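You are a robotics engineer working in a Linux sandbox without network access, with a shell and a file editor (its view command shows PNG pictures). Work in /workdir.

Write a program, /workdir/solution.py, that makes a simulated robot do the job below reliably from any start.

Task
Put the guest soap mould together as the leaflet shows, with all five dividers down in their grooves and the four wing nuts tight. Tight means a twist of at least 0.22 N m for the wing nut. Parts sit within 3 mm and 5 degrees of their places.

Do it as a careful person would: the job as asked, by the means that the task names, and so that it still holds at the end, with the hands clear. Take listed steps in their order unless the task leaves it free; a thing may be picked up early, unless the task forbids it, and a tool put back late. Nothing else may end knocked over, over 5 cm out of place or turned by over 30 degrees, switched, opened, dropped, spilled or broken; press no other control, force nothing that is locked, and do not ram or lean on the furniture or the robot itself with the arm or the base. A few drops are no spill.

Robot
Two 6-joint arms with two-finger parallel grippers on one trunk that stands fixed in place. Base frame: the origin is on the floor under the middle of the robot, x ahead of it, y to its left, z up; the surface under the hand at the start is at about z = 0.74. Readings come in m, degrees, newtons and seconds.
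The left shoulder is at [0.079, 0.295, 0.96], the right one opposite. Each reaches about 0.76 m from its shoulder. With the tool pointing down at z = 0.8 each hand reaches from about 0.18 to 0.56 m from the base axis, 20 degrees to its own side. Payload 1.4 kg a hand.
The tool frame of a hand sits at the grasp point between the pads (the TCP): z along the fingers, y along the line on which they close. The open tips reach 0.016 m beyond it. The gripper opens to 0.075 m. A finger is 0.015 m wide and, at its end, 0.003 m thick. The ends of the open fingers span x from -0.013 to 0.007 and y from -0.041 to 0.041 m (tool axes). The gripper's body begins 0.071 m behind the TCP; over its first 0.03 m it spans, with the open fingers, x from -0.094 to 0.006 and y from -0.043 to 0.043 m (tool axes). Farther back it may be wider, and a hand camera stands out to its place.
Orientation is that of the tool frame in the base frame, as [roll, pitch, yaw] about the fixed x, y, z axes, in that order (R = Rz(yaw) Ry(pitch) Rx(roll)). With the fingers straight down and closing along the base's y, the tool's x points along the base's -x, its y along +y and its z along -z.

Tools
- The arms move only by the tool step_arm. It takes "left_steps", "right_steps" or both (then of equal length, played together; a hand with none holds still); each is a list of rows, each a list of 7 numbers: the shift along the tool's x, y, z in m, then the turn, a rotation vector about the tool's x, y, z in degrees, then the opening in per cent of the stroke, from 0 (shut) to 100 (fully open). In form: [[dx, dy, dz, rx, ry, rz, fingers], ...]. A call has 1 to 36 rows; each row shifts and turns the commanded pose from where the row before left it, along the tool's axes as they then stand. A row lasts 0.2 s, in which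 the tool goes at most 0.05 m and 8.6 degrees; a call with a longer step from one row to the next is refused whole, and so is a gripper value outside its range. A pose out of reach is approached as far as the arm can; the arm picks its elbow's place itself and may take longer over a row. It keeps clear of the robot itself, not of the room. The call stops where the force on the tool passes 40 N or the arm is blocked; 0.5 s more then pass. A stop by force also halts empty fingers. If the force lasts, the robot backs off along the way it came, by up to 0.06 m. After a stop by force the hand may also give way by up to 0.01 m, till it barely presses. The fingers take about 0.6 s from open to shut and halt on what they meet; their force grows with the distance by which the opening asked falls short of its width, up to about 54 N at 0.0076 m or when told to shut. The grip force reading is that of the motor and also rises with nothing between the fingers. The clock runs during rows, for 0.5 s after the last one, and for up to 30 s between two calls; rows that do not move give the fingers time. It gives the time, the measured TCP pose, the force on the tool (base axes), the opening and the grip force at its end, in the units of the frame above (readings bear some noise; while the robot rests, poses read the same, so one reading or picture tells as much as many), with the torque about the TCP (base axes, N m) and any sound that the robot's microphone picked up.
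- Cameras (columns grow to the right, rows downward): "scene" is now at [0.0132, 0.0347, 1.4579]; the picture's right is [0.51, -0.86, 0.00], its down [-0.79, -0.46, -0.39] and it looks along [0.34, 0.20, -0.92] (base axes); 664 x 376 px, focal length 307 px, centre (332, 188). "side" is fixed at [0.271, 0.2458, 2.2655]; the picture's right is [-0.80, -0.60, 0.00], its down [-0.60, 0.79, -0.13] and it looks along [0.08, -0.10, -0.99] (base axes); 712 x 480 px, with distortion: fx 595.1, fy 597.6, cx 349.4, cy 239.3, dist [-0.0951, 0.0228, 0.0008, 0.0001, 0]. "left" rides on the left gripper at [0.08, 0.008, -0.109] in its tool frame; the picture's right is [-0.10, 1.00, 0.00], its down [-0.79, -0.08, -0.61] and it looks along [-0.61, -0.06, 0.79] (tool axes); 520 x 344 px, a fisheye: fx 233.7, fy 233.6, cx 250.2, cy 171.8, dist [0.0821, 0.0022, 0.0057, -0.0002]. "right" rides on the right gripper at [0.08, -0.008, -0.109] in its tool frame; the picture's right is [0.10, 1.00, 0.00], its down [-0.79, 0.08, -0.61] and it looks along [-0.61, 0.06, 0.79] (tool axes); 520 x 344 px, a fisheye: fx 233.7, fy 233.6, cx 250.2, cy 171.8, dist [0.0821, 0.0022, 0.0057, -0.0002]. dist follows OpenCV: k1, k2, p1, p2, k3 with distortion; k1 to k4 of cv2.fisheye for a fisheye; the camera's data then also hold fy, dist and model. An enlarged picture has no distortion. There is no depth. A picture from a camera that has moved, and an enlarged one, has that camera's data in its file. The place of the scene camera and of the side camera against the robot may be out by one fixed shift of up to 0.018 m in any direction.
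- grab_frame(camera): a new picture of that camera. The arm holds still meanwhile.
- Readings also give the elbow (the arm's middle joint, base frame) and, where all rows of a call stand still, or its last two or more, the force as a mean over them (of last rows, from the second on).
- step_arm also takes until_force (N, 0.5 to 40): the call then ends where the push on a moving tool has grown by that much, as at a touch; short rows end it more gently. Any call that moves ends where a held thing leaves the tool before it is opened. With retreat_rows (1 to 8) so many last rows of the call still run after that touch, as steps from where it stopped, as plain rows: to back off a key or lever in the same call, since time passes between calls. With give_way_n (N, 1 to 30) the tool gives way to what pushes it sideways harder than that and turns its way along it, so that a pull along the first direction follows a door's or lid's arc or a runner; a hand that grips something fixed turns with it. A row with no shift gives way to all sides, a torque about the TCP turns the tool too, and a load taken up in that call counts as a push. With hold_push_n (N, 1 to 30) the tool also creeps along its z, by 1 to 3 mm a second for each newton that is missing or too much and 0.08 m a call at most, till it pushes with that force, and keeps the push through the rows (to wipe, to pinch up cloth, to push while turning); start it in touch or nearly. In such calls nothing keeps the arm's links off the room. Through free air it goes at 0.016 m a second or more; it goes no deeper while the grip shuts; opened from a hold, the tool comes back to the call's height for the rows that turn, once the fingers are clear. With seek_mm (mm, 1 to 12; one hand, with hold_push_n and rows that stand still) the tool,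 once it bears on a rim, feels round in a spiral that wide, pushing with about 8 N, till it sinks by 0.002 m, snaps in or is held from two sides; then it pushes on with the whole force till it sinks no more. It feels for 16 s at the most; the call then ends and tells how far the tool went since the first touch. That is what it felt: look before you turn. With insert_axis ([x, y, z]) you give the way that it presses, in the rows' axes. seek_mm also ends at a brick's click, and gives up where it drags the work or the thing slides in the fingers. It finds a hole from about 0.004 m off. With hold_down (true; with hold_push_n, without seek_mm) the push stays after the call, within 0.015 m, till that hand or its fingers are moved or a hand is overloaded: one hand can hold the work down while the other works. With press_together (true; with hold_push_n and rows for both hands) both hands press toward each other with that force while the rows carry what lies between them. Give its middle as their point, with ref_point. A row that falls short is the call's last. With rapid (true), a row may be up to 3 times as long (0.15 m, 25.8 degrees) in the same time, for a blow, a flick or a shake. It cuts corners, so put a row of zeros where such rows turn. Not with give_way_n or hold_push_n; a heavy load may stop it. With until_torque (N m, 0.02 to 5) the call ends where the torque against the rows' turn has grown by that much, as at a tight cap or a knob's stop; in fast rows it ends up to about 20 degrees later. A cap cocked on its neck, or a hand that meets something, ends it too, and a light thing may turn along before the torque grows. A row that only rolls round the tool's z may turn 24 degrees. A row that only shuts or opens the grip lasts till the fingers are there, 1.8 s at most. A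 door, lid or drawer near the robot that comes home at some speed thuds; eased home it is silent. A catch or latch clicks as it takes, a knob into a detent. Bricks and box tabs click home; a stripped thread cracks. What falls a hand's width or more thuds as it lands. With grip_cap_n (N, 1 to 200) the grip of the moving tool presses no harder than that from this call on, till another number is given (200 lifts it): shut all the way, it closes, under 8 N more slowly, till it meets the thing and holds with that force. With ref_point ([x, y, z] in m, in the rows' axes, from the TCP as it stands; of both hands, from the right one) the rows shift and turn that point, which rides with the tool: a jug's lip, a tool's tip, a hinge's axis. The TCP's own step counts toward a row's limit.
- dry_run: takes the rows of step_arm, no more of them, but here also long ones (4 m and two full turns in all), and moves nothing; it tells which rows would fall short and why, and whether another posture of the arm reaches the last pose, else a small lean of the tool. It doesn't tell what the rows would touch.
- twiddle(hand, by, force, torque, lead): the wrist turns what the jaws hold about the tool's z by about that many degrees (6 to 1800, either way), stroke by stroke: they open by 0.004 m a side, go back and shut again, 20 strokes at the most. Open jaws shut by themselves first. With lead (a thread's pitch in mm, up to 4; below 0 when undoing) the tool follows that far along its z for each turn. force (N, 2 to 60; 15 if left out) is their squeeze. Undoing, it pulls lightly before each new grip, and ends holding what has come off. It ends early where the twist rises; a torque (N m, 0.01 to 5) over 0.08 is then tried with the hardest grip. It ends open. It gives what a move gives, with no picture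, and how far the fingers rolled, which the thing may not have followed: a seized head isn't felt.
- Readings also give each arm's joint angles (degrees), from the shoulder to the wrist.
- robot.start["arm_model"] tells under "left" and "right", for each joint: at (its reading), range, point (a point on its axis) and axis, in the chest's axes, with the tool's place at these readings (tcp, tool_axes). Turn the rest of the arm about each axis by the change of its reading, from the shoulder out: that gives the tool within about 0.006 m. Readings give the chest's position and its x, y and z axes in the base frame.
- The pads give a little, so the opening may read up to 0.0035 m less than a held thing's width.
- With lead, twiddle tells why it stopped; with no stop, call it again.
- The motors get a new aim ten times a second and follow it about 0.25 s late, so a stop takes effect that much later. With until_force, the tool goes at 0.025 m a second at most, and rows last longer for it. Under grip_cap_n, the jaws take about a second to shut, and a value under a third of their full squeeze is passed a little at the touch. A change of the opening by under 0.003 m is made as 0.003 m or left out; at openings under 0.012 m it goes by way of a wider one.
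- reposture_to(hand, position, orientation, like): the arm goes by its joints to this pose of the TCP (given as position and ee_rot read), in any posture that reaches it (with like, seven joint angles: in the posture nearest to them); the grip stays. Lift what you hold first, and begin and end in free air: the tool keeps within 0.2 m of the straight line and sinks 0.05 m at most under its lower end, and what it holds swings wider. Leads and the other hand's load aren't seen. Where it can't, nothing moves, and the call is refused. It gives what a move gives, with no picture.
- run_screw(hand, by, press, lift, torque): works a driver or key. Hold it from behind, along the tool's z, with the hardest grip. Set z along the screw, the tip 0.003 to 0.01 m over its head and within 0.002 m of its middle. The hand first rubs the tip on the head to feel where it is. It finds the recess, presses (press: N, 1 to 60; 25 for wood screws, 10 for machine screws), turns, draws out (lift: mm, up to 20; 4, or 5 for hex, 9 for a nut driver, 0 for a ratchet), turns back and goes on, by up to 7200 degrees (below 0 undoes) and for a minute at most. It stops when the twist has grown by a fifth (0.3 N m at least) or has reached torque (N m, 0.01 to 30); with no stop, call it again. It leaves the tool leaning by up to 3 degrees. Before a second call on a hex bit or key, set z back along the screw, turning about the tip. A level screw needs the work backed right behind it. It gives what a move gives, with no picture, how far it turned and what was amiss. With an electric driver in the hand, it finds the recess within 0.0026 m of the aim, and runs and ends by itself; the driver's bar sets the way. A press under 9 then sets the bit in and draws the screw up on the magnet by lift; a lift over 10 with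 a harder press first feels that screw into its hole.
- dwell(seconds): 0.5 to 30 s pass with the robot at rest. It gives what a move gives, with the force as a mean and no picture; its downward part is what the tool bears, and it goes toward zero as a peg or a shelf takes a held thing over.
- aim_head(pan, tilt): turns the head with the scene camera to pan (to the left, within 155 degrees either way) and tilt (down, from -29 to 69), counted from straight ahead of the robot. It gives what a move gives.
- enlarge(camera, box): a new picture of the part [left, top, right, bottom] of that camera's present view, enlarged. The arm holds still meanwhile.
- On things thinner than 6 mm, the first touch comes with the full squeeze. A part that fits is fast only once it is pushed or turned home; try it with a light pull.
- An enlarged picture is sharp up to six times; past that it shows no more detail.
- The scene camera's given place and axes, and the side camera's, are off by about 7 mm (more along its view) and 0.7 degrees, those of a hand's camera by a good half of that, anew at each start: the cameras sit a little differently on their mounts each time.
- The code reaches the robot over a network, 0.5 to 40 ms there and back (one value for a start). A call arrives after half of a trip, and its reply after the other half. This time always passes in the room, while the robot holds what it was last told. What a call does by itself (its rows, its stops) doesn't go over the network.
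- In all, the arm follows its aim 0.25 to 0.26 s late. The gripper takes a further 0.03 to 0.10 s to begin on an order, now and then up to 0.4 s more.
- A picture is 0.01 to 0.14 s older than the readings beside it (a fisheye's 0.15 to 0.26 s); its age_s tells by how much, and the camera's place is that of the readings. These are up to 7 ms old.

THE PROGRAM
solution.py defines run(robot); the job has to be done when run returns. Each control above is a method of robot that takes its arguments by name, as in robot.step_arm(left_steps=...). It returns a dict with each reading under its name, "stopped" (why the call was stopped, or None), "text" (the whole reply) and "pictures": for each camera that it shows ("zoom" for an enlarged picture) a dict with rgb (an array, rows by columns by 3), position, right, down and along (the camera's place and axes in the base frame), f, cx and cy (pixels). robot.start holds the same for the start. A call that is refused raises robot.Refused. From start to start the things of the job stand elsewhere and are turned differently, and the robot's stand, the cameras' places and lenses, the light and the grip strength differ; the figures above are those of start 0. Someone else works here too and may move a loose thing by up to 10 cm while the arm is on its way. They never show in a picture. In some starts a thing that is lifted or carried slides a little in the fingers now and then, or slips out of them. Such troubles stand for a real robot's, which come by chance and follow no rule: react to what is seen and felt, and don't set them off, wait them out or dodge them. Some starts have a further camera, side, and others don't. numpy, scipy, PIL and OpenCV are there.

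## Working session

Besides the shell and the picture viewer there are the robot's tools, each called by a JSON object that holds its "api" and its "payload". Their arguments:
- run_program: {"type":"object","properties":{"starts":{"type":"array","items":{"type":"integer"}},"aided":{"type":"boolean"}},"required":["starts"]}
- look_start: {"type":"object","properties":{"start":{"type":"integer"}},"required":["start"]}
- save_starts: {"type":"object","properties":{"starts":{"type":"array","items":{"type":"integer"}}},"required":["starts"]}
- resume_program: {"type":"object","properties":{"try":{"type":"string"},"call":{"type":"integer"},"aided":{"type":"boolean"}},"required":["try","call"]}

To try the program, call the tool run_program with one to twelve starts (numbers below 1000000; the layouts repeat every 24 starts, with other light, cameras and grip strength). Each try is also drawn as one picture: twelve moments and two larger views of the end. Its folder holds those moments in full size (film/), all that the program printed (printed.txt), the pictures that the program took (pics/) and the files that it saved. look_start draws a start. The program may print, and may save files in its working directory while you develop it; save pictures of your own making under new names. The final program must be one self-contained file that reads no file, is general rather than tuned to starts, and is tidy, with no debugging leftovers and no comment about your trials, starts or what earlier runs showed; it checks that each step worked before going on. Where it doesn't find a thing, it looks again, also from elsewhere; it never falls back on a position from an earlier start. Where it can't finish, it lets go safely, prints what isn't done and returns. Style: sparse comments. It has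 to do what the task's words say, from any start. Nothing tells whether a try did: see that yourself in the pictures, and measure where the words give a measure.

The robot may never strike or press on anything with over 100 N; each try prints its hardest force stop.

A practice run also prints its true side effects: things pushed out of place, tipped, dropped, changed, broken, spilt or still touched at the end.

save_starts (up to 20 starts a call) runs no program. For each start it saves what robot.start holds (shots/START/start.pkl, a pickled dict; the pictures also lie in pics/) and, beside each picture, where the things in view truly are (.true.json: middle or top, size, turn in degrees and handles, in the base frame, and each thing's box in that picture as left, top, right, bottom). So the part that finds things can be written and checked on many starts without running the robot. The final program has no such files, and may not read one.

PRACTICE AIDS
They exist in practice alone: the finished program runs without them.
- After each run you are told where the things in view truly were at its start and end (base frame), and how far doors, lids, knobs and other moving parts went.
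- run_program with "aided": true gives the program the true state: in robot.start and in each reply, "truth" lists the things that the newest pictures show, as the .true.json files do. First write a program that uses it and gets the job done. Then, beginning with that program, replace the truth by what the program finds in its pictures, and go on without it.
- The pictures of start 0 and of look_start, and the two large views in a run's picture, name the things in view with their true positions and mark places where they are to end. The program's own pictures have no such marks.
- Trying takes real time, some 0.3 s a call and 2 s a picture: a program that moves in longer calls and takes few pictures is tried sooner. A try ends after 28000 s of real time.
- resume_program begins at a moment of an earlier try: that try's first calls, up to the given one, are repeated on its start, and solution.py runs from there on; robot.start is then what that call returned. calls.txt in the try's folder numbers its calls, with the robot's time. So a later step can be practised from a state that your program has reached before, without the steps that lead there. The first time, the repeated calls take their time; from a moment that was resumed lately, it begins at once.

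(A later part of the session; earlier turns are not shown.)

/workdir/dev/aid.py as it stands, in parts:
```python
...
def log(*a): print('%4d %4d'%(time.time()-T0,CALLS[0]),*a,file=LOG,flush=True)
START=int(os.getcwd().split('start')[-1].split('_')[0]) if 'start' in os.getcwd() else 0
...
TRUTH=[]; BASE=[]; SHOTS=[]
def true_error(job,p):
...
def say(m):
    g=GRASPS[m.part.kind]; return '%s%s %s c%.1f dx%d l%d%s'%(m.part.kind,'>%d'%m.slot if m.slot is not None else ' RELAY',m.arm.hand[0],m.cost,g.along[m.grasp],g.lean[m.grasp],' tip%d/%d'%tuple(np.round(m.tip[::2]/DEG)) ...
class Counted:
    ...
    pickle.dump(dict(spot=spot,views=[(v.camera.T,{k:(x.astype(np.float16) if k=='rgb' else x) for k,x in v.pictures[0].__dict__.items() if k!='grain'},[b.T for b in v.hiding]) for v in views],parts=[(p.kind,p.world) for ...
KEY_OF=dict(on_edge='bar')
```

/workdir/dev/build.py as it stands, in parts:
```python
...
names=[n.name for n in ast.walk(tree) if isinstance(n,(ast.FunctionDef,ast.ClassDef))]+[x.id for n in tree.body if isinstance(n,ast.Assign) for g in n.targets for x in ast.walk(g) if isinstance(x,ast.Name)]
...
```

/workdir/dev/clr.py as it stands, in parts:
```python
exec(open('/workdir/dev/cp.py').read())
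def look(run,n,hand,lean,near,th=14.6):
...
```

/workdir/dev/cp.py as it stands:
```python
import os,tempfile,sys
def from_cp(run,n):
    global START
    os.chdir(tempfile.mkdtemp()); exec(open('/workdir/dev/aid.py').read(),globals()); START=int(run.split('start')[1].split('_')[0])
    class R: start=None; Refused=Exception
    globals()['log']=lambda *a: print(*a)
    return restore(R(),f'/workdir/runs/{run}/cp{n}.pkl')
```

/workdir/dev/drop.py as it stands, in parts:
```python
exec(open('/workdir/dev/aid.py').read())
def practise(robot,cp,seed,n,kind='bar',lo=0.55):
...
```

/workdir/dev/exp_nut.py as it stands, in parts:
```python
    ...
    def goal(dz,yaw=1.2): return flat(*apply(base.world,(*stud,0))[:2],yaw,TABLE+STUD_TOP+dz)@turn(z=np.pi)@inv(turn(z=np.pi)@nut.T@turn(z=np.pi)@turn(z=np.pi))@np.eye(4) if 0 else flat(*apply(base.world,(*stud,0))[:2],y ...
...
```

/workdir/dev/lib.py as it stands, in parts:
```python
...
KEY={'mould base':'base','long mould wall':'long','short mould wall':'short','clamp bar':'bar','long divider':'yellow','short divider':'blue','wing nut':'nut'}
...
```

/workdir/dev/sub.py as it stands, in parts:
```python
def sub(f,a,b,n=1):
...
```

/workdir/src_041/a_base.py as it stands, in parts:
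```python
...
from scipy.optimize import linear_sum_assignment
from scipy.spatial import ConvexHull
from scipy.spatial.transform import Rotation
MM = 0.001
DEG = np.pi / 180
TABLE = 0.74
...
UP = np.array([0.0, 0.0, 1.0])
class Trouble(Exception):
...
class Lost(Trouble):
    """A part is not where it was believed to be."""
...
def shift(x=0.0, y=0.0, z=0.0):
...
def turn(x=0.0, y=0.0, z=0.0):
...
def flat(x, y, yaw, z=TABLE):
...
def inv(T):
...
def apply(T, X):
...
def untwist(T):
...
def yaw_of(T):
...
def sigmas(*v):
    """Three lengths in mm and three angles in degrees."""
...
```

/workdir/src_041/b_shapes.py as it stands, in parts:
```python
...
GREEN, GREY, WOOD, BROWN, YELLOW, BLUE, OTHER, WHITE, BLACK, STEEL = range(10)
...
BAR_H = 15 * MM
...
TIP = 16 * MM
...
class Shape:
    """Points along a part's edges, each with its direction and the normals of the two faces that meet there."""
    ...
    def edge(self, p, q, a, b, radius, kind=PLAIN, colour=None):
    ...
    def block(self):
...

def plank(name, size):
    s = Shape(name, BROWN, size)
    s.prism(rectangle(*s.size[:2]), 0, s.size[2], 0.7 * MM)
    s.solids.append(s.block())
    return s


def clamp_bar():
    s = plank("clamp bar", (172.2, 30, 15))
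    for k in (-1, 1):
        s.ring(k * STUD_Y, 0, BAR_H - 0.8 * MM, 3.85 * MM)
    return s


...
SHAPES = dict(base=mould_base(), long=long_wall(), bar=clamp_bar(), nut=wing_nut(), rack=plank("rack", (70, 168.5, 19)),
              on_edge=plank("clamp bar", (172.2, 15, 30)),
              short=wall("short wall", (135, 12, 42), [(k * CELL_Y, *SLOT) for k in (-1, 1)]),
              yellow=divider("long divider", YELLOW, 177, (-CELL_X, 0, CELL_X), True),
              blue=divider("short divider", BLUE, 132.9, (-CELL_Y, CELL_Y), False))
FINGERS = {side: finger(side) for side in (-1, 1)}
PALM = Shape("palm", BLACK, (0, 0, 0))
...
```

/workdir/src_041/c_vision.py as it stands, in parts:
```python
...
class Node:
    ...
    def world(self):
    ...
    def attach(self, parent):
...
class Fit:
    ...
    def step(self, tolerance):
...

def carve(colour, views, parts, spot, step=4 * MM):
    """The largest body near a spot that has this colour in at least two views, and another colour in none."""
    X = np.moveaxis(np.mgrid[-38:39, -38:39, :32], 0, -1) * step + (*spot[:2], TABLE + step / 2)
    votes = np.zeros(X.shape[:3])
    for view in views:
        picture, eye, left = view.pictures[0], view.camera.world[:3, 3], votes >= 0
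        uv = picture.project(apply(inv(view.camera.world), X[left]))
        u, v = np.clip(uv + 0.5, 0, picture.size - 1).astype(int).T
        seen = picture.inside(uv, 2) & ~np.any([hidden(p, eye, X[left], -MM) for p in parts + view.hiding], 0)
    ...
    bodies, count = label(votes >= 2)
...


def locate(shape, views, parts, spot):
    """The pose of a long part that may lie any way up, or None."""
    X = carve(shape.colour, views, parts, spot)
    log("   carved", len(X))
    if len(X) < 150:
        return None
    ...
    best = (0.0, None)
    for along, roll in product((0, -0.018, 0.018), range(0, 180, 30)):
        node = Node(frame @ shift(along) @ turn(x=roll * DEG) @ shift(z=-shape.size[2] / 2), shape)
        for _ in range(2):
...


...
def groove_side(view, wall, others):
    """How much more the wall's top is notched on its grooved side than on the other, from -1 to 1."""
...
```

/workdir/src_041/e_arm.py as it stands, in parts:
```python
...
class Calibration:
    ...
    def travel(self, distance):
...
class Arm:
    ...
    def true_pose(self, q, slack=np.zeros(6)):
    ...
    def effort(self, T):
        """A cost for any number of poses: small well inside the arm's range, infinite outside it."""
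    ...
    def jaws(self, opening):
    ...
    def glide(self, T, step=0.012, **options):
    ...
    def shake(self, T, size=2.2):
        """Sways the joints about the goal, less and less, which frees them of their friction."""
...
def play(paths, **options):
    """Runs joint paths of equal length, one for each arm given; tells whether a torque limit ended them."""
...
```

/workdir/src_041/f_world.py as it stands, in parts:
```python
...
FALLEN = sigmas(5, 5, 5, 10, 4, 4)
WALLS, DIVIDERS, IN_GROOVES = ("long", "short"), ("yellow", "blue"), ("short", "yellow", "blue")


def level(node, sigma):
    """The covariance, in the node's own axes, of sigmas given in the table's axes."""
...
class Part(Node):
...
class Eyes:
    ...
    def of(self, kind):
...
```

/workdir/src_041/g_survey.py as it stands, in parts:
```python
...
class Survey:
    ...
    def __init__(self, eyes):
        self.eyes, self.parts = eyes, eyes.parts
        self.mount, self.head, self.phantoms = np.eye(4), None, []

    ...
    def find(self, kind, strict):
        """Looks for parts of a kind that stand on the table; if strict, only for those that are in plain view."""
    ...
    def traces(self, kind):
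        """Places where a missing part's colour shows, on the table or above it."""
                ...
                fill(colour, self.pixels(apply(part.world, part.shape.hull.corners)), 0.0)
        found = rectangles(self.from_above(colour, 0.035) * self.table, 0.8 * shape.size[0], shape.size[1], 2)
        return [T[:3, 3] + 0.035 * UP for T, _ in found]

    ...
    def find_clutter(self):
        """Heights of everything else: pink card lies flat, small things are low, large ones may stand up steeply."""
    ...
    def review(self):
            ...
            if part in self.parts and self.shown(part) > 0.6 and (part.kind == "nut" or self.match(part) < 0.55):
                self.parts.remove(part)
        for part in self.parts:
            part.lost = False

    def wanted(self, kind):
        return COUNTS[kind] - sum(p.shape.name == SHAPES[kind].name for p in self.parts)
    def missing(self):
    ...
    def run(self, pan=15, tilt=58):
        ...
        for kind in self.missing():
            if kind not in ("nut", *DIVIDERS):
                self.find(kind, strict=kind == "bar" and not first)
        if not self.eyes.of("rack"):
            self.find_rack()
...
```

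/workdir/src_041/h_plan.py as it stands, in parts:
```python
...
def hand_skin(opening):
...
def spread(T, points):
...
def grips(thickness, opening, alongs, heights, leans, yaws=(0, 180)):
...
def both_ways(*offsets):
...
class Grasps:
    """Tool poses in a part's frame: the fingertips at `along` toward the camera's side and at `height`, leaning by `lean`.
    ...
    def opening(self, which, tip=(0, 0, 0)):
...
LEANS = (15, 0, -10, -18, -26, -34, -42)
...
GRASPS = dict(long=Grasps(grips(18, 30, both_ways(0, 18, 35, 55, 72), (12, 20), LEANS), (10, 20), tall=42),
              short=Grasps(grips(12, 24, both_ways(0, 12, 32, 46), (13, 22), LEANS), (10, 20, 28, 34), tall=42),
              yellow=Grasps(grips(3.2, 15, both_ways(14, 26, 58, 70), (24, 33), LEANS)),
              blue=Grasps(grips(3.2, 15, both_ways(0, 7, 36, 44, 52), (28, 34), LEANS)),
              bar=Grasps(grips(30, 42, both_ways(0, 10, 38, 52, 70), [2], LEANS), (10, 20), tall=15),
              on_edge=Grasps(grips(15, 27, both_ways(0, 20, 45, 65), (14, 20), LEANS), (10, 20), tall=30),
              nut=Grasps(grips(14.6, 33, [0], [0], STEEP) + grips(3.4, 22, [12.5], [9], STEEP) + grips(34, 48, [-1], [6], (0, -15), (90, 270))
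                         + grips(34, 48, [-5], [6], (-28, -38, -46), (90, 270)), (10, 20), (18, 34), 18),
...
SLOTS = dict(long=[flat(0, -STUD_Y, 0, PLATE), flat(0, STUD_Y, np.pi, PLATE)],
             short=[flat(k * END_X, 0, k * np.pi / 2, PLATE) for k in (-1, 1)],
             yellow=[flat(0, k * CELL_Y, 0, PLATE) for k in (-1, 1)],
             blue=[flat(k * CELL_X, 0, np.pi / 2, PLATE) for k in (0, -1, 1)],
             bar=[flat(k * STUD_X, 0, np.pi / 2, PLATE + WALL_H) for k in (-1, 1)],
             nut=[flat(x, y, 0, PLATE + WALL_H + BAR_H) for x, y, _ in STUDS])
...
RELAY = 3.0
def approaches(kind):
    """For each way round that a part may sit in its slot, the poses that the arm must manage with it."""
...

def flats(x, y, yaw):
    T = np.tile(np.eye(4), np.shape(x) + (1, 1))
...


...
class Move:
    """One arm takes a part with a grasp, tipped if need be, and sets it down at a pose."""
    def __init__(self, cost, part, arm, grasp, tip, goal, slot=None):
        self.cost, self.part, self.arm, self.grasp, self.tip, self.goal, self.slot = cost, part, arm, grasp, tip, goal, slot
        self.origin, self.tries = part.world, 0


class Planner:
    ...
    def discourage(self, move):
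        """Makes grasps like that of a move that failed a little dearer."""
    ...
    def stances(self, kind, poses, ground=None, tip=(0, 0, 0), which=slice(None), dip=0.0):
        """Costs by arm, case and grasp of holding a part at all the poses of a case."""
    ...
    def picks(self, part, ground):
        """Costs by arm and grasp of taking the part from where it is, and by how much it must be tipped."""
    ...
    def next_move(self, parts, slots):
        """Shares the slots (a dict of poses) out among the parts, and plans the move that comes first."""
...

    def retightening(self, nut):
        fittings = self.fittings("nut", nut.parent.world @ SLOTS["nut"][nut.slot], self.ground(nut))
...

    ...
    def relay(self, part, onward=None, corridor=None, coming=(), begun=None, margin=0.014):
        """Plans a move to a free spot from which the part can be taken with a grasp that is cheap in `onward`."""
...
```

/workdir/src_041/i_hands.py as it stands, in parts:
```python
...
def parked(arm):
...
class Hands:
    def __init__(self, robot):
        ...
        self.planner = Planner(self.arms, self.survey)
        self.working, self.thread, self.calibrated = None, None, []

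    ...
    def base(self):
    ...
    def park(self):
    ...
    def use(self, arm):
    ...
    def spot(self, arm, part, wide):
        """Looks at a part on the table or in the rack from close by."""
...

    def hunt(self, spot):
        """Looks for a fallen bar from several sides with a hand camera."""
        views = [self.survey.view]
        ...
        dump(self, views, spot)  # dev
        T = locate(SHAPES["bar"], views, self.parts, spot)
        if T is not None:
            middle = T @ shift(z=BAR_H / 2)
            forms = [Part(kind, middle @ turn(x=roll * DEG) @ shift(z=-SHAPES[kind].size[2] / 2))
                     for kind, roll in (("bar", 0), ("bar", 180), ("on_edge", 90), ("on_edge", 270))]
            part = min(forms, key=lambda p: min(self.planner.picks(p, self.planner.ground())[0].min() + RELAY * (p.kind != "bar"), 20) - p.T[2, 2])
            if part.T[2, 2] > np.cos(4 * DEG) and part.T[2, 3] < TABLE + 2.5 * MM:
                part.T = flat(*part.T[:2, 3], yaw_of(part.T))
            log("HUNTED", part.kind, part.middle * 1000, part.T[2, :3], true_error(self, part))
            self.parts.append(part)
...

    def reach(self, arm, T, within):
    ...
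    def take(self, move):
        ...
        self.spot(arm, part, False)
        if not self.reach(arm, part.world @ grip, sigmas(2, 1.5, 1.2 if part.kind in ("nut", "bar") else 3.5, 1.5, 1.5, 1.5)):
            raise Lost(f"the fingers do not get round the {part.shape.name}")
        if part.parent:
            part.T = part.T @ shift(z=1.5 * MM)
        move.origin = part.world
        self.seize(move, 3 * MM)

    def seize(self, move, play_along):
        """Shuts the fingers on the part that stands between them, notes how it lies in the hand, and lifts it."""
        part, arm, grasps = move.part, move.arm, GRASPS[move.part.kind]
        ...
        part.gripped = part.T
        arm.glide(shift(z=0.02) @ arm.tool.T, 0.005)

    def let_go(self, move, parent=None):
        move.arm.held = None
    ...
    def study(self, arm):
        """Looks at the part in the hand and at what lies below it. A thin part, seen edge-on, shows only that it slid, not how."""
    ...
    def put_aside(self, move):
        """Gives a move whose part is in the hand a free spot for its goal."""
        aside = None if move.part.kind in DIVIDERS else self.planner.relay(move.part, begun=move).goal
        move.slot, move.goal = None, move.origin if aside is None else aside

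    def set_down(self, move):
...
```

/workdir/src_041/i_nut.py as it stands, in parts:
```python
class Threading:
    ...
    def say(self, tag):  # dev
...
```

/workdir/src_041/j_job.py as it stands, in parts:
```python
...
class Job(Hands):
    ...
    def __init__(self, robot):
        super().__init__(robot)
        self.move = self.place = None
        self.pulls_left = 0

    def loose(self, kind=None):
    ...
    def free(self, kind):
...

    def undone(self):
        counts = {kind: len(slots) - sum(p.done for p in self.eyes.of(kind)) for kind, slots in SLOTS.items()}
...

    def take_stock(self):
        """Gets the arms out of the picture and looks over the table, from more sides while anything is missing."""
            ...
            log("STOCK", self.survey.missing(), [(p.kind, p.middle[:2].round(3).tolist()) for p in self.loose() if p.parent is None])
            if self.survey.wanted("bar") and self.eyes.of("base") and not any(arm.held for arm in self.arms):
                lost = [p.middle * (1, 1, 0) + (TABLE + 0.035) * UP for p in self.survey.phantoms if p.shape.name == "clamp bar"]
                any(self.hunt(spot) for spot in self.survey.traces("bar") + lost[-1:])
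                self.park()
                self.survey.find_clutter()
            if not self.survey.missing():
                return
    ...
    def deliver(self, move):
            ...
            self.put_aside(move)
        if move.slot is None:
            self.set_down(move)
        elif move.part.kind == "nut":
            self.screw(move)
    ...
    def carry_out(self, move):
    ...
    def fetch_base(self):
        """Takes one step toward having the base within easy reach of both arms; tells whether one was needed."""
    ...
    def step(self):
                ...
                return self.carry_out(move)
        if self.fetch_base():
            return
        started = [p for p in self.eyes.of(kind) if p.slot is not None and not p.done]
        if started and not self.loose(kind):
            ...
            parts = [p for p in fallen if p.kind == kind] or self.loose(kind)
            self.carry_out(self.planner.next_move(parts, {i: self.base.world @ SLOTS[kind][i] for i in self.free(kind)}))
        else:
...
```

View /workdir/runs/039_start104/film.png

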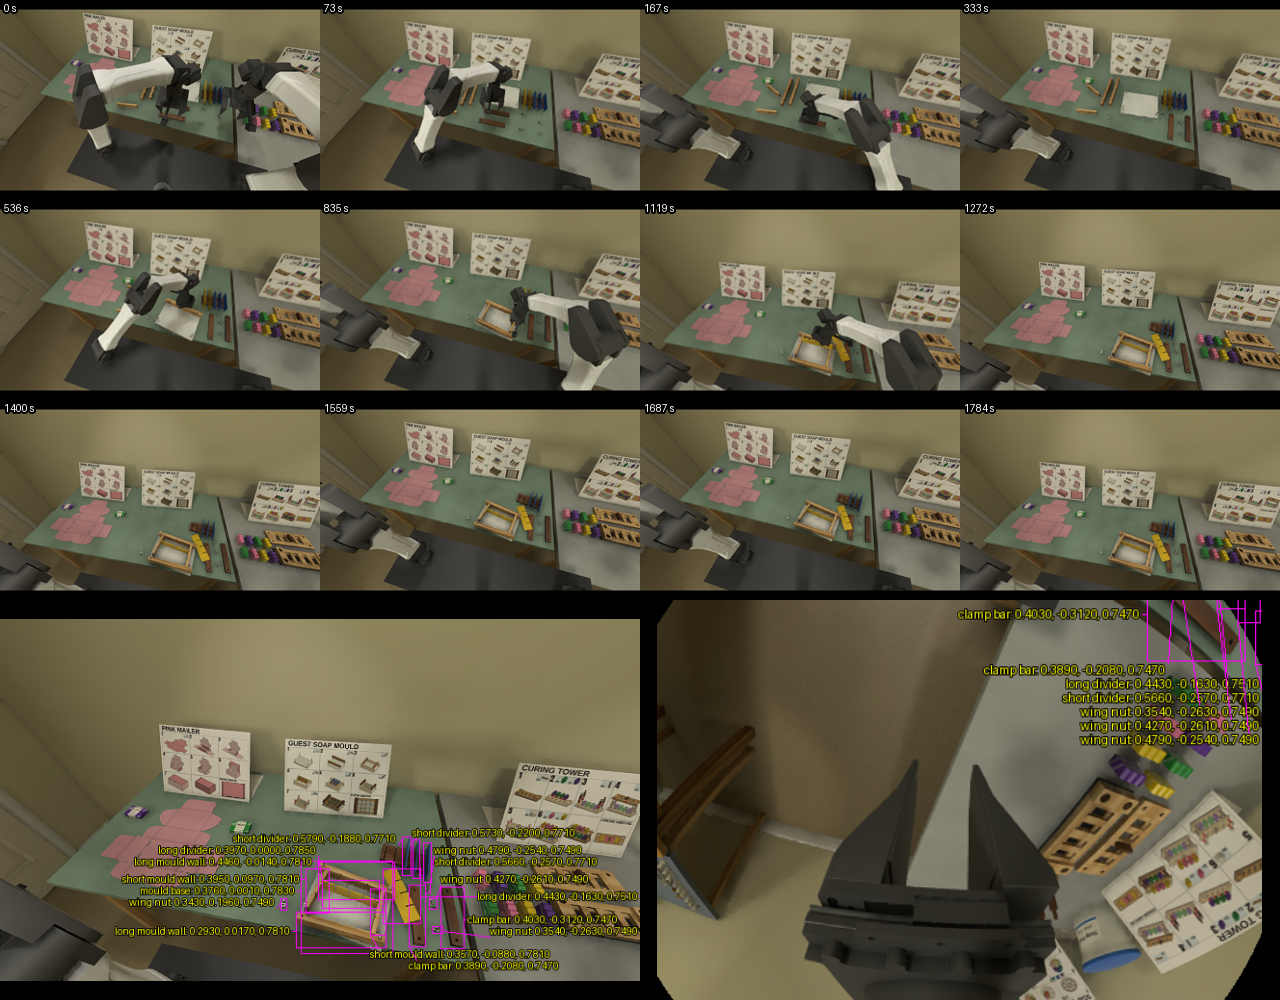

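```bash
cd /workdir && cat dev/sub.py dev/fake.py | head -60; for f in runs/03[2-9]*/log.txt runs/040*/log.txt; do awk -v f=$f '/STOCK/{n++} n>0 && /find (long|short)/{print f, $0}' $f; done | cut -c1-130 | head -50; grep -h "HUNTED" runs/*/log.txt | cut -c1-200 | head -30
```

```text
def sub(f,a,b,n=1):
    f=f if '/' in f else [x for x in __import__('glob').glob('/workdir/src/*.py') if x.split('/')[-1].startswith(f)][0]
    s=open(f).read(); assert a in s,(f,a); assert n!=1 or s.count(a)==1,(f,a,s.count(a)); open(f,'w').write(s.replace(a,b) if n!=1 else s.replace(a,b,1))
exec(open('/workdir/dev/lib.py').read())
class Fake:
    def __init__(s,n):
        s.d=pickle.load(open(f'/workdir/data/survey{n}.pkl','rb')); s.start=pickle.load(open(f'/workdir/shots/{n}/start.pkl','rb')); s.k=0
    def aim_head(s,**k): pass
    def grab_frame(s,camera): s.k=0; return dict(pictures=dict(scene=s.d['full']))
    def enlarge(s,camera,box): s.k+=1; return dict(pictures=dict(zoom=s.d['tiles'][s.k-1]))
def parked(robot):
    arms=[Arm(robot,h) for h in HANDS]
    for a,k in zip(arms,(1,-1)): a.q=np.array([75*k,0,83,97,0,0])*DEG; a.tool.T=a.aim=a.chain.pose(a.q)
    return arms
def overlay(sv):
    im=bright(sv.picture)
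    for p in sv.parts: wire(im,sv.picture,sv.camera.T,p,others=sv.parts)
    uv=sv.pixels(np.array([p.middle for p in sv.parts])); lo=np.maximum(uv.min(0)-130,0).astype(int); hi=(uv.max(0)+130).astype(int)
    return im[lo[1]:hi[1],lo[0]:hi[0]]
def load_shot(f):
    d=json.load(open(f[:-4]+'.json')); d['rgb']=cv2.imread(f)[...,::-1].copy(); return d
class Replay(Fake):
    def __init__(s,run,k=0):
        n=int(run.split('start')[1].split('_')[0]); s.start=pickle.load(open(f'/workdir/shots/{n%24}/start.pkl','rb')); s.k=0
        F=sorted(glob.glob(f'/workdir/runs/{run}/pics/*_scene.png'))[1:]; i=int(os.path.basename(F[k]).split('_')[0])
        s.d=dict(full=load_shot(F[k]),tiles=[load_shot(f'/workdir/runs/{run}/pics/{i+1+t:03d}_zoom.png') for t in range(9)])
 804  494 HUNTED bar [572.02 279.9  747.5 ] [0. 0. 1.] None
 912  494 HUNTED on_edge [444.9  250.12 817.57] [0.15 0.08 0.99] None
  60  527 HUNTED bar [387.9  292.11 788.52] [-0.49  0.17  0.86] [ 0.31 -0.66  1.13  1.77  0.07 30.   31.04]
 153  561 HUNTED bar [486.72 306.79 781.29] [-0.47  0.05  0.88] [-0.97 -2.13  2.79  6.49  0.75 26.   27.86]
 222  595 HUNTED bar [416.36 288.08 788.88] [-0.5   0.13  0.85] [-0.09 -1.36  1.71  2.25  1.81 31.   31.35]
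 292  629 HUNTED bar [469.   182.74 816.94] [0.   0.07 1.  ] [ 0.02  0.41  1.25  2.09 -0.17  0.    3.88]
 374  664 HUNTED bar [491.54 179.33 817.13] [0.   0.03 1.  ] [0.46 0.1  0.1  1.5  0.03 0.   1.83]
 534  741 HUNTED bar [506.58 176.11 816.38] [0.   0.03 1.  ] [0.89 0.02 0.72 1.98 0.33 0.   2.  ]
 775  845 HUNTED bar [511.72 200.31 816.64] [-0.   -0.03  1.  ] [-0.22  0.09  0.51  1.71  0.09  0.    1.65]
 977  949 HUNTED bar [510.09 184.44 816.36] [-0.14  0.01  0.99] [-0.11  0.63  0.76  1.16  0.22  8.    7.94]
1043  983 HUNTED bar [494.98 245.35 815.  ] [0.14 0.03 0.99] [0.5  0.51 1.07 1.79 0.32 8.   8.12]
1324 1123 HUNTED bar [601.58 249.9  779.23] [ 0.37 -0.01  0.93] [ -0.64   0.82  -0.92  -0.42  -0.97 158.    21.57]
1396 1158 HUNTED bar [583.33 252.91 782.71] [0.4  0.06 0.91] [ -0.09  -0.15  -0.33  -0.32  -0.98 156.    23.95]
```

```bash
cd /workdir && cat > /tmp/e1.py <<'E'
exec(open('/workdir/dev/sub.py').read())
# shapes
sub('b_', '''def plank(name, size):
    s = Shape(name, BROWN, size)
''', '''def plank(name, size, colour=BROWN):
    s = Shape(name, colour, size)
''')
sub('b_', '''def clamp_bar():''', '''def upright_in(lying):
    """Where a part's frame is within that of the same part lying flat."""
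    return shift(0, lying.size[1] / 2, lying.size[2] / 2) @ turn(x=90 * DEG)


def laid_flat(shape):
    size = shape.size[[0, 2, 1]] / MM
    if shape.colour == WOOD:
        return plank(shape.name, size, WOOD)
    s = Shape(shape.name, shape.colour, size)
    T, rows = upright_in(s), shape.rows
    s.rows = np.hstack([apply(T, rows[:, :3])] + [rows[:, i:i + 3] @ T[:3, :3].T for i in (3, 6, 9)] + [rows[:, 12:]])
    s.solids.append(s.block())
    return s


def clamp_bar():''')
sub('b_', '''FINGERS = {side''', '''WALLS, DIVIDERS, IN_GROOVES = ("long", "short"), ("yellow", "blue"), ("short", "yellow", "blue")
LYING = {kind + "_flat": kind for kind in WALLS + DIVIDERS}
SHAPES.update({lying: laid_flat(SHAPES[kind]) for lying, kind in LYING.items()})
FINGERS = {side''')
sub('f_', '''WALLS, DIVIDERS, IN_GROOVES = ("long", "short"), ("yellow", "blue"), ("short", "yellow", "blue")
''', '')
# vision
sub('c_', '''def carve(colour, views, parts, spot, step=4 * MM):
    """The largest body near a spot that has this colour in at least two views, and another colour in none."""
    X = np.moveaxis(np.mgrid[-38:39, -38:39, :32], 0, -1) * step + (*spot[:2], TABLE + step / 2)
''', '''def carve(shape, views, parts, spot, step=4 * MM):
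    """The largest body near a spot that has the shape's colour in at least two views, and another colour in none."""
    colour, n = shape.colour, int((shape.size[0] / 2 + 0.067) / step)
    X = np.moveaxis(np.mgrid[-n:n + 1, -n:n + 1, :32], 0, -1) * step + (*spot[:2], TABLE + step / 2)
''')
sub('c_', '''X = carve(shape.colour, views, parts, spot)''', '''X = carve(shape, views, parts, spot)''')
sub('c_', '''range(0, 180, 30)):''', '''range(0, 360 if shape.colour in (YELLOW, BLUE) else 180, 30)):''')
# survey
sub('g_', '''0.8 * shape.size[0], shape.size[1], 2)''', '''0.8 * shape.size[0], np.clip(shape.size[1], 0.02, 0.03), 2)''')
sub('g_', '''                self.parts.remove(part)
        for part in self.parts:
            part.lost = False
''', '''                self.parts.remove(part)
        self.astray.update({p.shape.name: p.middle for p in loose if p not in self.parts})
        for part in self.parts:
            part.lost = False
''')
sub('g_', '''self.mount, self.head, self.phantoms = np.eye(4), None, []''', '''self.mount, self.head, self.phantoms, self.astray = np.eye(4), None, [], {}''')
sub('g_', '''            if kind not in ("nut", *DIVIDERS):
                self.find(kind, strict=kind == "bar" and not first)
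''', '''            if kind in ("base", "bar") or kind in WALLS and SHAPES[kind].name not in self.astray:
                self.find(kind, strict=kind == "bar" and not first)
''')
# plan
sub('h_', '''              nut=Grasps(''', '''              long_flat=Grasps(grips(42, 54, both_ways(0, 20, 40, 60), [2], LEANS), (10, 20), tall=18),
              short_flat=Grasps(grips(42, 54, both_ways(0, 15, 30, 45), [2], LEANS), (10, 20), tall=12),
              yellow_flat=Grasps(grips(50.4, 62, both_ways(15, 28, 58, 72), [2], LEANS), [10]),
              blue_flat=Grasps(grips(50.4, 62, both_ways(0, 7, 38, 52), [2], LEANS), [10]),
              nut=Grasps(''')
sub('h_', '''def flats(x, y, yaw):''', '''def forms(kind, T):
    """All the ways of reading a part whose broad side is at T: as lying flat, or as standing on an edge."""
    lying, standing = ("bar", "on_edge") if kind == "bar" else (kind + "_flat", kind)
    half = shift(z=SHAPES[lying].size[2] / 2)
    turns = [T @ half @ turn(y=y) @ turn(z=z) @ inv(half) for y in (0, np.pi) for z in (0, np.pi)[:1 + (kind not in DIVIDERS)]]
    return [Part(lying, T) for T in turns] + [Part(standing, T @ upright_in(SHAPES[lying])) for T in turns]


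def stations(kind, side):
    """Poses, for each way round, in which the hand on this side can offer a flat part with its top edge toward the other."""
    places = product((0.34, 0.40, 0.46), (-0.08, 0, 0.08), (-30, -15, 0, 15, 30), (38, 48, 58))
    poses = np.array([flat(x, y, (yaw + 90 - 90 * side) * DEG, TABLE + 0.15) @ turn(x=-roll * DEG) for x, y, yaw, roll in places])
    return poses[:, None] @ [turn(z=a) for a in (0, np.pi)[:1 + (LYING[kind] in WALLS)]]


@lru_cache(None)
def clashes(kind, way):
    """For each grasp on a flat part and each on the same part upright, a cost for how near the two hands come."""
    edges, faces = GRASPS[kind], GRASPS[LYING[kind]]
    skin, other = cKDTree(hand_skin(faces.opening(0) + 0.01)), hand_skin(edges.opening(0))[::3]
    between = np.linalg.inv(upright_in(SHAPES[kind]) @ faces.poses) @ (turn(z=way * np.pi) @ edges.poses)[:, None]
    gap = np.array([skin.query(spread(T, other), distance_upper_bound=0.03)[0].min(-1) for T in between])
    return np.where(gap < 0.018, np.inf, 100 * np.maximum(0.03 - gap, 0))


def flats(x, y, yaw):''')
sub('a_', 'from scipy.spatial import ConvexHull', 'from scipy.spatial import ConvexHull, cKDTree')
sub('h_', '''        self.origin, self.tries = part.world, 0
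''', '''        self.origin, self.tries, self.onward = part.world, 0, None
''')
sub('h_', '''    def retightening(self, nut):''', '''    def righting(self, part, slots):
        """Plans how a wall or divider that lies flat is taken by its edges, and handed to the other hand to hold upright."""
        kind, ground, upright = LYING[part.kind], self.ground(part), upright_in(part.shape)
        (picks, tips), names = self.picks(part, ground), list(slots)
        fittings = self.fittings(kind, np.array([slots[name] for name in names]), ground)
        if kind in WALLS:
            fittings[:] = GRASPS[kind].costs
        onward, best = [], Move(np.inf, part, None, 0, None, None)
        for a, side in enumerate((1, -1)):
            poses = stations(part.kind, side)
            giving = self.stances(part.kind, poses[:, :, None], ground)[a] + GRASPS[part.kind].costs
            taking = self.stances(kind, poses[:, :1] @ upright @ [np.eye(4), shift(z=0.07)])[1 - a] + fittings[1 - a].min((0, 1))
            costs = giving[..., None] + taking[:, None, None] + [clashes(part.kind, way) for way in range(poses.shape[1])]
            onward.append(costs.min((0, 1, 3)))
            costs += picks[a][:, None]
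            if costs.min() < best.cost:
                i, way, g, h = np.unravel_index(costs.argmin(), costs.shape)
                j, way_in = np.unravel_index(fittings[1 - a, ..., h].argmin(), fittings.shape[1:3])
                best = Move(costs.min(), part, self.arms[a], g, tips[a, g], poses[i, way])
                standing = Part(kind, poses[i, 0] @ upright)
                best.onward = Move(0, standing, self.arms[1 - a], h, np.zeros(3), slots[names[j]] @ approaches(kind)[way_in, 0], names[j])
        if best.cost > picks.min() + np.min(onward) + RELAY:
            best = min(best, self.relay(part, np.array(onward)), key=lambda move: move.cost)
        return best

    def retightening(self, nut):''')
# hands
sub('i_h', '''    def hunt(self, spot):
        """Looks for a fallen bar from several sides with a hand camera."""''', '''    def hunt(self, kind, spot):
        """Looks for a part that has fallen, from several sides, with a hand camera."""''')
sub('i_h', '''        T = locate(SHAPES["bar"], views, self.parts, spot)
        if T is not None:
            middle = T @ shift(z=BAR_H / 2)
            forms = [Part(kind, middle @ turn(x=roll * DEG) @ shift(z=-SHAPES[kind].size[2] / 2))
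                     for kind, roll in (("bar", 0), ("bar", 180), ("on_edge", 90), ("on_edge", 270))]
            part = min(forms, key=lambda p: min(self.planner.picks(p, self.planner.ground())[0].min() + RELAY * (p.kind != "bar"), 20) - p.T[2, 2])
            if part.T[2, 2] > np.cos(4 * DEG) and part.T[2, 3] < TABLE + 2.5 * MM:
                part.T = flat(*part.T[:2, 3], yaw_of(part.T))
''', '''        T = locate(SHAPES[kind if kind == "bar" else kind + "_flat"], views, self.parts, spot)
        if T is not None:
            part = min(forms(kind, T), key=lambda p: min(self.planner.picks(p, self.planner.ground())[0].min() + RELAY * (p.kind != kind), 20) - p.T[2, 2])
            if part.T[2, 2] > np.cos(4 * DEG) and part.T[2, 3] < TABLE + 2.5 * MM:
                part.T = flat(*part.T[:2, 3], yaw_of(part.T))
            if part.kind in WALLS and sum(groove_side(view, part, self.parts) for view in views) < 0:
                part.T = part.T @ turn(z=np.pi)
            part.askew = part.kind in DIVIDERS
''')
sub('i_h', '''1.2 if part.kind in ("nut", "bar") else 3.5, 1.5, 1.5, 1.5)):
            raise Lost(f"the fingers do not get round the {part.shape.name}")
''', '''1.2 if part.shape.size[2] < 0.02 else 3.5, 1.5, 1.5, 1.5)):
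            raise Lost(f"the fingers do not get round the {part.shape.name}")
        if part.shape.size[2] < 5 * MM:
            arm.glide(part.world @ shift(z=-5 * MM) @ grip, 0.002)
''')
sub('i_h', '''        self.seize(move, 3 * MM)

    def seize(self, move, play_along):
        """Shuts the fingers on the part that stands between them, notes how it lies in the hand, and lifts it."""''', '''        self.seize(move, 3 * MM)

    def seize(self, move, play_along, lift=0.02):
        """Shuts the fingers on the part that stands between them, notes how it lies in the hand, and lifts it."""''')
sub('i_h', '''        arm.glide(shift(z=0.02) @ arm.tool.T, 0.005)

    def let_go''', '''        arm.glide(shift(z=lift) @ arm.tool.T, 0.005)

    def hand_over(self, move):
        """Holds a part aslant by its edges, for the other hand to take it by its faces."""
        giver, lying, onward = move.arm, move.part, move.onward
        taker, part, grasps = onward.arm, onward.part, GRASPS[onward.part.kind]
        offer, grip = move.goal @ inv(lying.T), grasps.poses[onward.grasp]
        self.travel(giver, offer)
        giver.shake(offer)
        self.study(giver)
        upright = upright_in(lying.shape)
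        part.T = lying.world @ turn(z=np.pi * round(yaw_of(inv(move.goal) @ part.T @ inv(upright)) / np.pi)) @ upright
        index, rise = self.parts.index(lying), part.shape.size[2] - apply(grip, TIP * UP)[2]
        self.parts[index], taker.opening = part, grasps.opening(onward.grasp) + 0.01
        try:
            self.travel(taker, part.world @ shift(z=0.07) @ grip)
            for gap in (0.025, 0.008):
                self.reach(taker, part.world @ shift(z=rise + gap) @ grip, sigmas(3, 2.5, 4, 1.5, 1.5, 1.5))
                self.spot(taker, part, gap > 0.01)
                log("  offered", untwist(inv(lying.world @ upright) @ part.world) / U, true_error(self, part))
            if not self.reach(taker, part.world @ grip, sigmas(2.5, 2, 3.5, 2, 2, 2)):
                raise Trouble(f"the fingers do not get round the {part.shape.name}")
            self.seize(onward, 4 * MM, 0)
        except Trouble:
            self.parts[index], part.parent, taker.held = lying, None, None
            self.step_back(taker, grasps.opening(onward.grasp) + 0.01)
            raise
        giver.held, self.working, self.move = None, taker, onward
        onward.origin, part.askew = flat(*move.origin[:2, 3], yaw_of(move.origin)), part.kind in DIVIDERS
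        self.step_back(giver, GRASPS[lying.kind].opening(move.grasp))
        if part.kind in WALLS:
            self.put_aside(onward)

    def step_back(self, arm, opening):
        arm.jaws(opening)
        arm.glide(arm.tool.T @ shift(z=-0.06), 0.008)
        self.travel(arm, arm.true_pose(parked(arm)))

    def let_go''')
sub('i_h', '''        move.slot, move.goal = None, move.origin if aside is None else aside
''', '''        move.slot, move.onward, move.goal = None, None, move.origin if aside is None else aside
''')
sub('i_h', '''self.working, self.thread, self.calibrated = None, None, []''', '''self.working, self.move, self.thread, self.calibrated = None, None, None, []''')
# job
sub('j_', '''        self.move = self.place = None
        self.pulls_left = 0
''', '''        self.place, self.pulls_left = None, 0
''')
sub('j_', '''            if self.survey.wanted("bar") and self.eyes.of("base") and not any(arm.held for arm in self.arms):
                lost = [p.middle * (1, 1, 0) + (TABLE + 0.035) * UP for p in self.survey.phantoms if p.shape.name == "clamp bar"]
                any(self.hunt(spot) for spot in self.survey.traces("bar") + lost[-1:])
                self.park()
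                self.survey.find_clutter()
''', '''            for kind in self.survey.missing():
                if kind not in ("base", "nut") and self.eyes.of("base") and not any(arm.held for arm in self.arms):
                    self.retrieve(kind)
''')
sub('j_', '''    def take_stock(self):''', '''    def retrieve(self, kind):
        """Hunts for a part where its colour shows, and where it was last known to be."""
        survey, name = self.survey, SHAPES[kind].name
        last = [np.r_[survey.astray[name][:2], TABLE + 0.035]] if name in survey.astray else []
        if last or kind == "bar":
            if not any(self.hunt(kind, spot) for spot in survey.traces(kind) + last) and kind in WALLS:
                survey.find(kind, strict=False)
            self.park()
            survey.find_clutter()

    def take_stock(self):''')
sub('j_', '''        if move.slot is None:
            self.set_down(move)
''', '''        if move.onward:
            self.hand_over(move)
        elif move.slot is None:
            self.set_down(move)
''')
sub('j_', '''        if self.fetch_base():
            return
        started''', '''        for part in [p for p in self.parts if LYING.get(p.kind) in (kind, *WALLS)]:
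            move = self.planner.righting(part, self.vacancies(LYING[part.kind]))
            if np.isfinite(move.cost):
                return self.carry_out(move)
        if self.fetch_base():
            return
        started''')
sub('j_', '''self.planner.next_move(parts, {i: self.base.world @ SLOTS[kind][i] for i in self.free(kind)}))''', '''self.planner.next_move(parts, self.vacancies(kind)))''')
sub('j_', '''    def undone(self):''', '''    def vacancies(self, kind):
        return {i: self.base.world @ SLOTS[kind][i] for i in self.free(kind)}

    def undone(self):''')
E
python3 /tmp/e1.py && python3 dev/build.py /tmp/b.py && cat > dev/t20.py <<'E'
exec(open('/workdir/dev/cp.py').read())
job=from_cp('040_start96',int(sys.argv[1]))
for k in LYING:
    t=time.time(); c=clashes(k,0); print(k,c.shape,np.isfinite(c).mean(),(c==0).mean(),time.time()-t)
rng=np.random.default_rng(0)
for k in LYING:
    up=LYING[k]; old=job.eyes.of(up)[0]; i=job.parts.index(old)
    spots,extra=job.planner.spots(k,job.planner.ground(old),None,0.014)
    spots=spots[np.linalg.norm(spots[:,:2,3]-job.base.world[:2,3],axis=1)<0.3]
    for T in spots[rng.choice(len(spots),4)]:
        p=job.parts[i]=Part(k,T); t=time.time(); m=job.planner.righting(p,{j:job.base.world@S for j,S in enumerate(SLOTS[up])})
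        print(k,T[:2,3],round(yaw_of(T)/DEG),say(m),m.onward and (say(m.onward),m.goal[:3,3],round(yaw_of(m.goal)/DEG),m.goal[:3,2]),'%.1fs'%(time.time()-t))
    job.parts[i]=old
E
ls runs/040_start96/cp*; grep -E "checkpoint|MOVE" runs/040_start96/log.txt | head -30
```

```text
never used: ['WHITE']
undefined: set() lines 2691 longest 155
runs/040_start96/cp103.pkl
runs/040_start96/cp116.pkl
runs/040_start96/cp12.pkl
runs/040_start96/cp130.pkl
runs/040_start96/cp143.pkl
runs/040_start96/cp174.pkl
runs/040_start96/cp201.pkl
runs/040_start96/cp226.pkl
runs/040_start96/cp251.pkl
runs/040_start96/cp293.pkl
runs/040_start96/cp322.pkl
runs/040_start96/cp351.pkl
runs/040_start96/cp378.pkl
runs/040_start96/cp430.pkl
runs/040_start96/cp454.pkl
runs/040_start96/cp57.pkl
runs/040_start96/cp77.pkl
runs/040_start96/cp90.pkl
  54   12 checkpoint
 229   37 MOVE bar RELAY r c4.1 dx0 l-10
 275   57 checkpoint
 280   57 MOVE bar RELAY l c5.5 dx10 l-18
 318   77 checkpoint
 355   90 checkpoint
 392  103 checkpoint
 428  116 checkpoint
 468  130 checkpoint
 507  143 checkpoint
 516  143 checkpoint
 517  143 MOVE long>0 l c0.0 dx0 l-10
 580  174 checkpoint
 580  174 MOVE long>1 l c0.2 dx0 l-18
 636  201 checkpoint
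 636  201 MOVE short>1 l c0.3 dx-12 l-10
 694  226 checkpoint
 694  226 MOVE short>0 l c1.6 dx-12 l0
 756  251 checkpoint
 756  251 MOVE yellow>1 r c0.0 dx14 l-10
 857  293 checkpoint
 857  293 MOVE yellow>0 r c0.5 dx26 l-18
 932  322 checkpoint
 932  322 MOVE blue>1 r c1.3 dx0 l-18
1005  351 checkpoint
1005  351 MOVE blue>0 r c1.5 dx0 l-18
1073  378 checkpoint
1073  378 MOVE blue>2 r c2.6 dx0 l-26
1213  430 checkpoint
1213  430 MOVE bar>0 r c0.1 dx0 l-10
```

```bash
cd /workdir && python3 dev/t20.py 143 2>&1 | tail -30 | cut -c1-220
```

```text
long_flat (98, 198) 0.24402185116470831 0.14620696763553906 6.223118782043457
short_flat (98, 154) 0.16512059369202226 0.08203021468327591 4.659594774246216
yellow_flat (112, 176) 0.37403612012987014 0.2327516233766234 5.5064451694488525
blue_flat (98, 198) 0.278447742733457 0.14801071943929087 5.814492464065552
long_flat [0.46 0.38] -75 long_flat RELAY l c1.6 dx-20 l0 ('long>0 r c0.0 dx-35 l-10', array([ 0.34, -0.08,  0.89]), 30, array([-0.37,  0.64,  0.67])) 59.3s
long_flat [0.47 0.32] 105 long_flat RELAY l c1.9 dx40 l-26 ('long>0 r c0.0 dx-18 l0', array([ 0.34, -0.08,  0.89]), 150, array([0.31, 0.53, 0.79])) 39.6s
long_flat [0.49 0.26] 105 long_flat RELAY l c1.6 dx-20 l0 ('long>0 r c0.0 dx-35 l-10', array([ 0.34, -0.08,  0.89]), 30, array([-0.37,  0.64,  0.67])) 49.0s
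long_flat [0.5  0.17] 120 long_flat RELAY l c1.6 dx-20 l-10 ('long>0 r c0.0 dx-35 l0', array([ 0.34, -0.08,  0.89]), 150, array([0.42, 0.73, 0.53])) 31.3s
short_flat [0.53 0.16] 45 short_flat RELAY l c1.8 dx45 l-10 ('short>0 r c0.0 dx-32 l0', array([ 0.34, -0.08,  0.89]), -30, array([0.31, 0.53, 0.79])) 46.2s
short_flat [0.5  0.08] -75 short_flat RELAY l c1.6 dx30 l-18 ('short>0 r c0.0 dx-32 l0', array([ 0.34, -0.08,  0.89]), -30, array([0.31, 0.53, 0.79])) 35.5s
short_flat [0.53 0.1 ] -120 short_flat RELAY r c2.0 dx45 l-26 ('short>0 l c0.0 dx-12 l0', array([ 0.34, -0.08,  0.89]), -165, array([ 0.16, -0.59,  0.79])) 39.8s
short_flat [ 0.22 -0.02] -90 impossible short_flat None 47.2s
yellow_flat [0.53 0.14] 60 yellow_flat RELAY l c2.1 dx28 l-10 ('yellow>0 r c0.0 dx58 l-18', array([0.34, 0.08, 0.89]), -30, array([0.31, 0.53, 0.79])) 27.6s
yellow_flat [0.53 0.2 ] 60 yellow_flat RELAY l c1.8 dx-15 l-10 ('yellow>0 r c0.0 dx58 l-18', array([ 0.34, -0.08,  0.89]), -30, array([0.42, 0.73, 0.53])) 13.1s
yellow_flat [0.53 0.19] -120 yellow_flat RELAY l c1.7 dx-28 l0 ('yellow>0 r c0.0 dx26 l-26', array([ 0.34, -0.08,  0.89]), 0, array([0.  , 0.85, 0.53])) 23.3s
yellow_flat [0.5  0.22] -60 yellow_flat RELAY l c1.8 dx-15 l-10 ('yellow>0 r c0.0 dx58 l-18', array([ 0.34, -0.08,  0.89]), -30, array([0.42, 0.73, 0.53])) 23.4s
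blue_flat [0.53 0.19] 105 blue_flat RELAY l c1.5 dx38 l-18 ('blue>1 r c0.0 dx36 l-18', array([ 0.34, -0.08,  0.89]), 30, array([-0.42,  0.73,  0.53])) 19.5s
blue_flat [0.52 0.2 ] -60 blue_flat RELAY l c1.4 dx38 l-18 ('blue>1 r c0.0 dx36 l-18', array([0.34, 0.08, 0.89]), -30, array([0.31, 0.53, 0.79])) 19.0s
blue_flat [0.37 0.38] 180 blue_flat RELAY l c2.4 dx-38 l0 ('blue>1 r c0.0 dx-7 l-10', array([ 0.34, -0.08,  0.89]), 30, array([-0.37,  0.64,  0.67])) 14.1s
blue_flat [0.52 0.22] -150 blue_flat RELAY l c1.5 dx38 l-18 ('blue>1 r c0.0 dx36 l-18', array([ 0.34, -0.08,  0.89]), 30, array([-0.42,  0.73,  0.53])) 18.3s
```

```bash
cd /workdir && cat > /tmp/e2.py <<'E'
exec(open('/workdir/dev/sub.py').read())
sub('h_', "self.stances(part.kind, poses[:, :, None], ground)[a]", "self.stances(part.kind, poses[:, :, None])[a]")
sub('i_h', '''        taker, part, grasps = onward.arm, onward.part, GRASPS[onward.part.kind]
        offer, grip = move.goal @ inv(lying.T), grasps.poses[onward.grasp]
        self.travel(giver, offer)
        giver.shake(offer)
        self.study(giver)
        upright = upright_in(lying.shape)
        part.T = lying.world @ turn(z=np.pi * round(yaw_of(inv(move.goal) @ part.T @ inv(upright)) / np.pi)) @ upright
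''', '''        taker, grasps = onward.arm, GRASPS[LYING[lying.kind]]
        offer, grip = move.goal @ inv(lying.T), grasps.poses[onward.grasp]
        self.travel(giver, offer)
        giver.shake(offer)
        self.study(giver)
        part = onward.part = Part(LYING[lying.kind], lying.world @ inv(move.goal) @ onward.origin)
        expected = part.T  # dev
''')
sub('i_h', "untwist(inv(lying.world @ upright) @ part.world)", "untwist(inv(expected) @ part.world)")
sub('i_h', "self.parts[index], part.parent, taker.held = lying, None, None", "self.parts[index], taker.held = lying, None")
s=open('/workdir/dev/aid.py').read()
s=s.replace("KEY_OF=dict(on_edge='bar')","KEY_OF=dict(on_edge='bar',**LYING)").replace("' RELAY',m.arm","' HAND' if m.onward else ' RELAY',m.arm")
open('/workdir/dev/aid.py','w').write(s)
E
python3 /tmp/e2.py; cat > dev/flat.py <<'E'
exec(open('/workdir/dev/aid.py').read())
def practise(robot,kind,n,limit):
    job=Job(Counted(robot)); rng=np.random.default_rng(START); left=[n]; _deliver=Job.deliver
    job.undone=lambda:{kind:1}
    def fetch():
        for a in job.arms:
            if a not in job.calibrated: job.use(a)
        return False
    job.fetch_base=fetch
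    job.vacancies=lambda k:{i:flat(0.38,0,np.pi/2,TABLE+0.06)@T for i,T in enumerate(SLOTS[k])}
    def deliver(self,move):
        if move.part.kind==kind and move.slot is not None:
            arm=move.arm; part=move.part
            if not left[0] or time.time()-T0>limit: self.study(arm); raise SystemExit
            left[0]-=1
            spots,extra=self.planner.spots(kind+'_flat',self.planner.ground(part),None,0.014)
            G=shift(z=0.09)@spots@inv(part.T); ok=(arm.effort(G)<1)&(extra<0.8)&(np.abs(spots[:,1,3])<0.4)
            goal=G[ok][rng.integers(ok.sum())]@turn(x=rng.choice([-1,1])*0.25)
            self.travel(arm,goal); arm.held=None; part.attach(None); part.lost=True
            log('DROP at',part.middle*1000); arm.jaws(0.06); raise Lost('dropped on purpose')
        return _deliver(self,move)
    Job.deliver=deliver
    _stock=Job.take_stock
    def stock(self):
        _stock(self); log('  truth',[(t['centre'],t.get('yaw'),t.get('tilt'),t['foot_top_z']) for t in TRUTH if KEY.get(t['name'])==kind])
    Job.take_stock=stock
    play({arm: [parked(arm)] * 3 for arm in job.arms})
    unsure=True; bad=0
    try:
        for _ in range(60):
            if time.time()-T0>limit+300: break
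            try:
                if unsure or any(p.lost for p in job.parts): job.take_stock()
                unsure=False; job.step()
            except Trouble as e:
                log('TROUBLE',e.args[0]); unsure=True; bad=0 if 'purpose' in e.args[0] else bad+1
                if bad>1: break
                if job.move and bad: job.planner.discourage(job.move)
    except SystemExit: pass
    except Exception: log(traceback.format_exc())
    log('END')
E
cat > solution.py <<'E'
exec(open('/workdir/dev/flat.py').read())
def run(robot):
    practise(robot,{96:'long',104:'short',106:'yellow',107:'blue'}[START],2,500)
E
```

```text
(no output)
```

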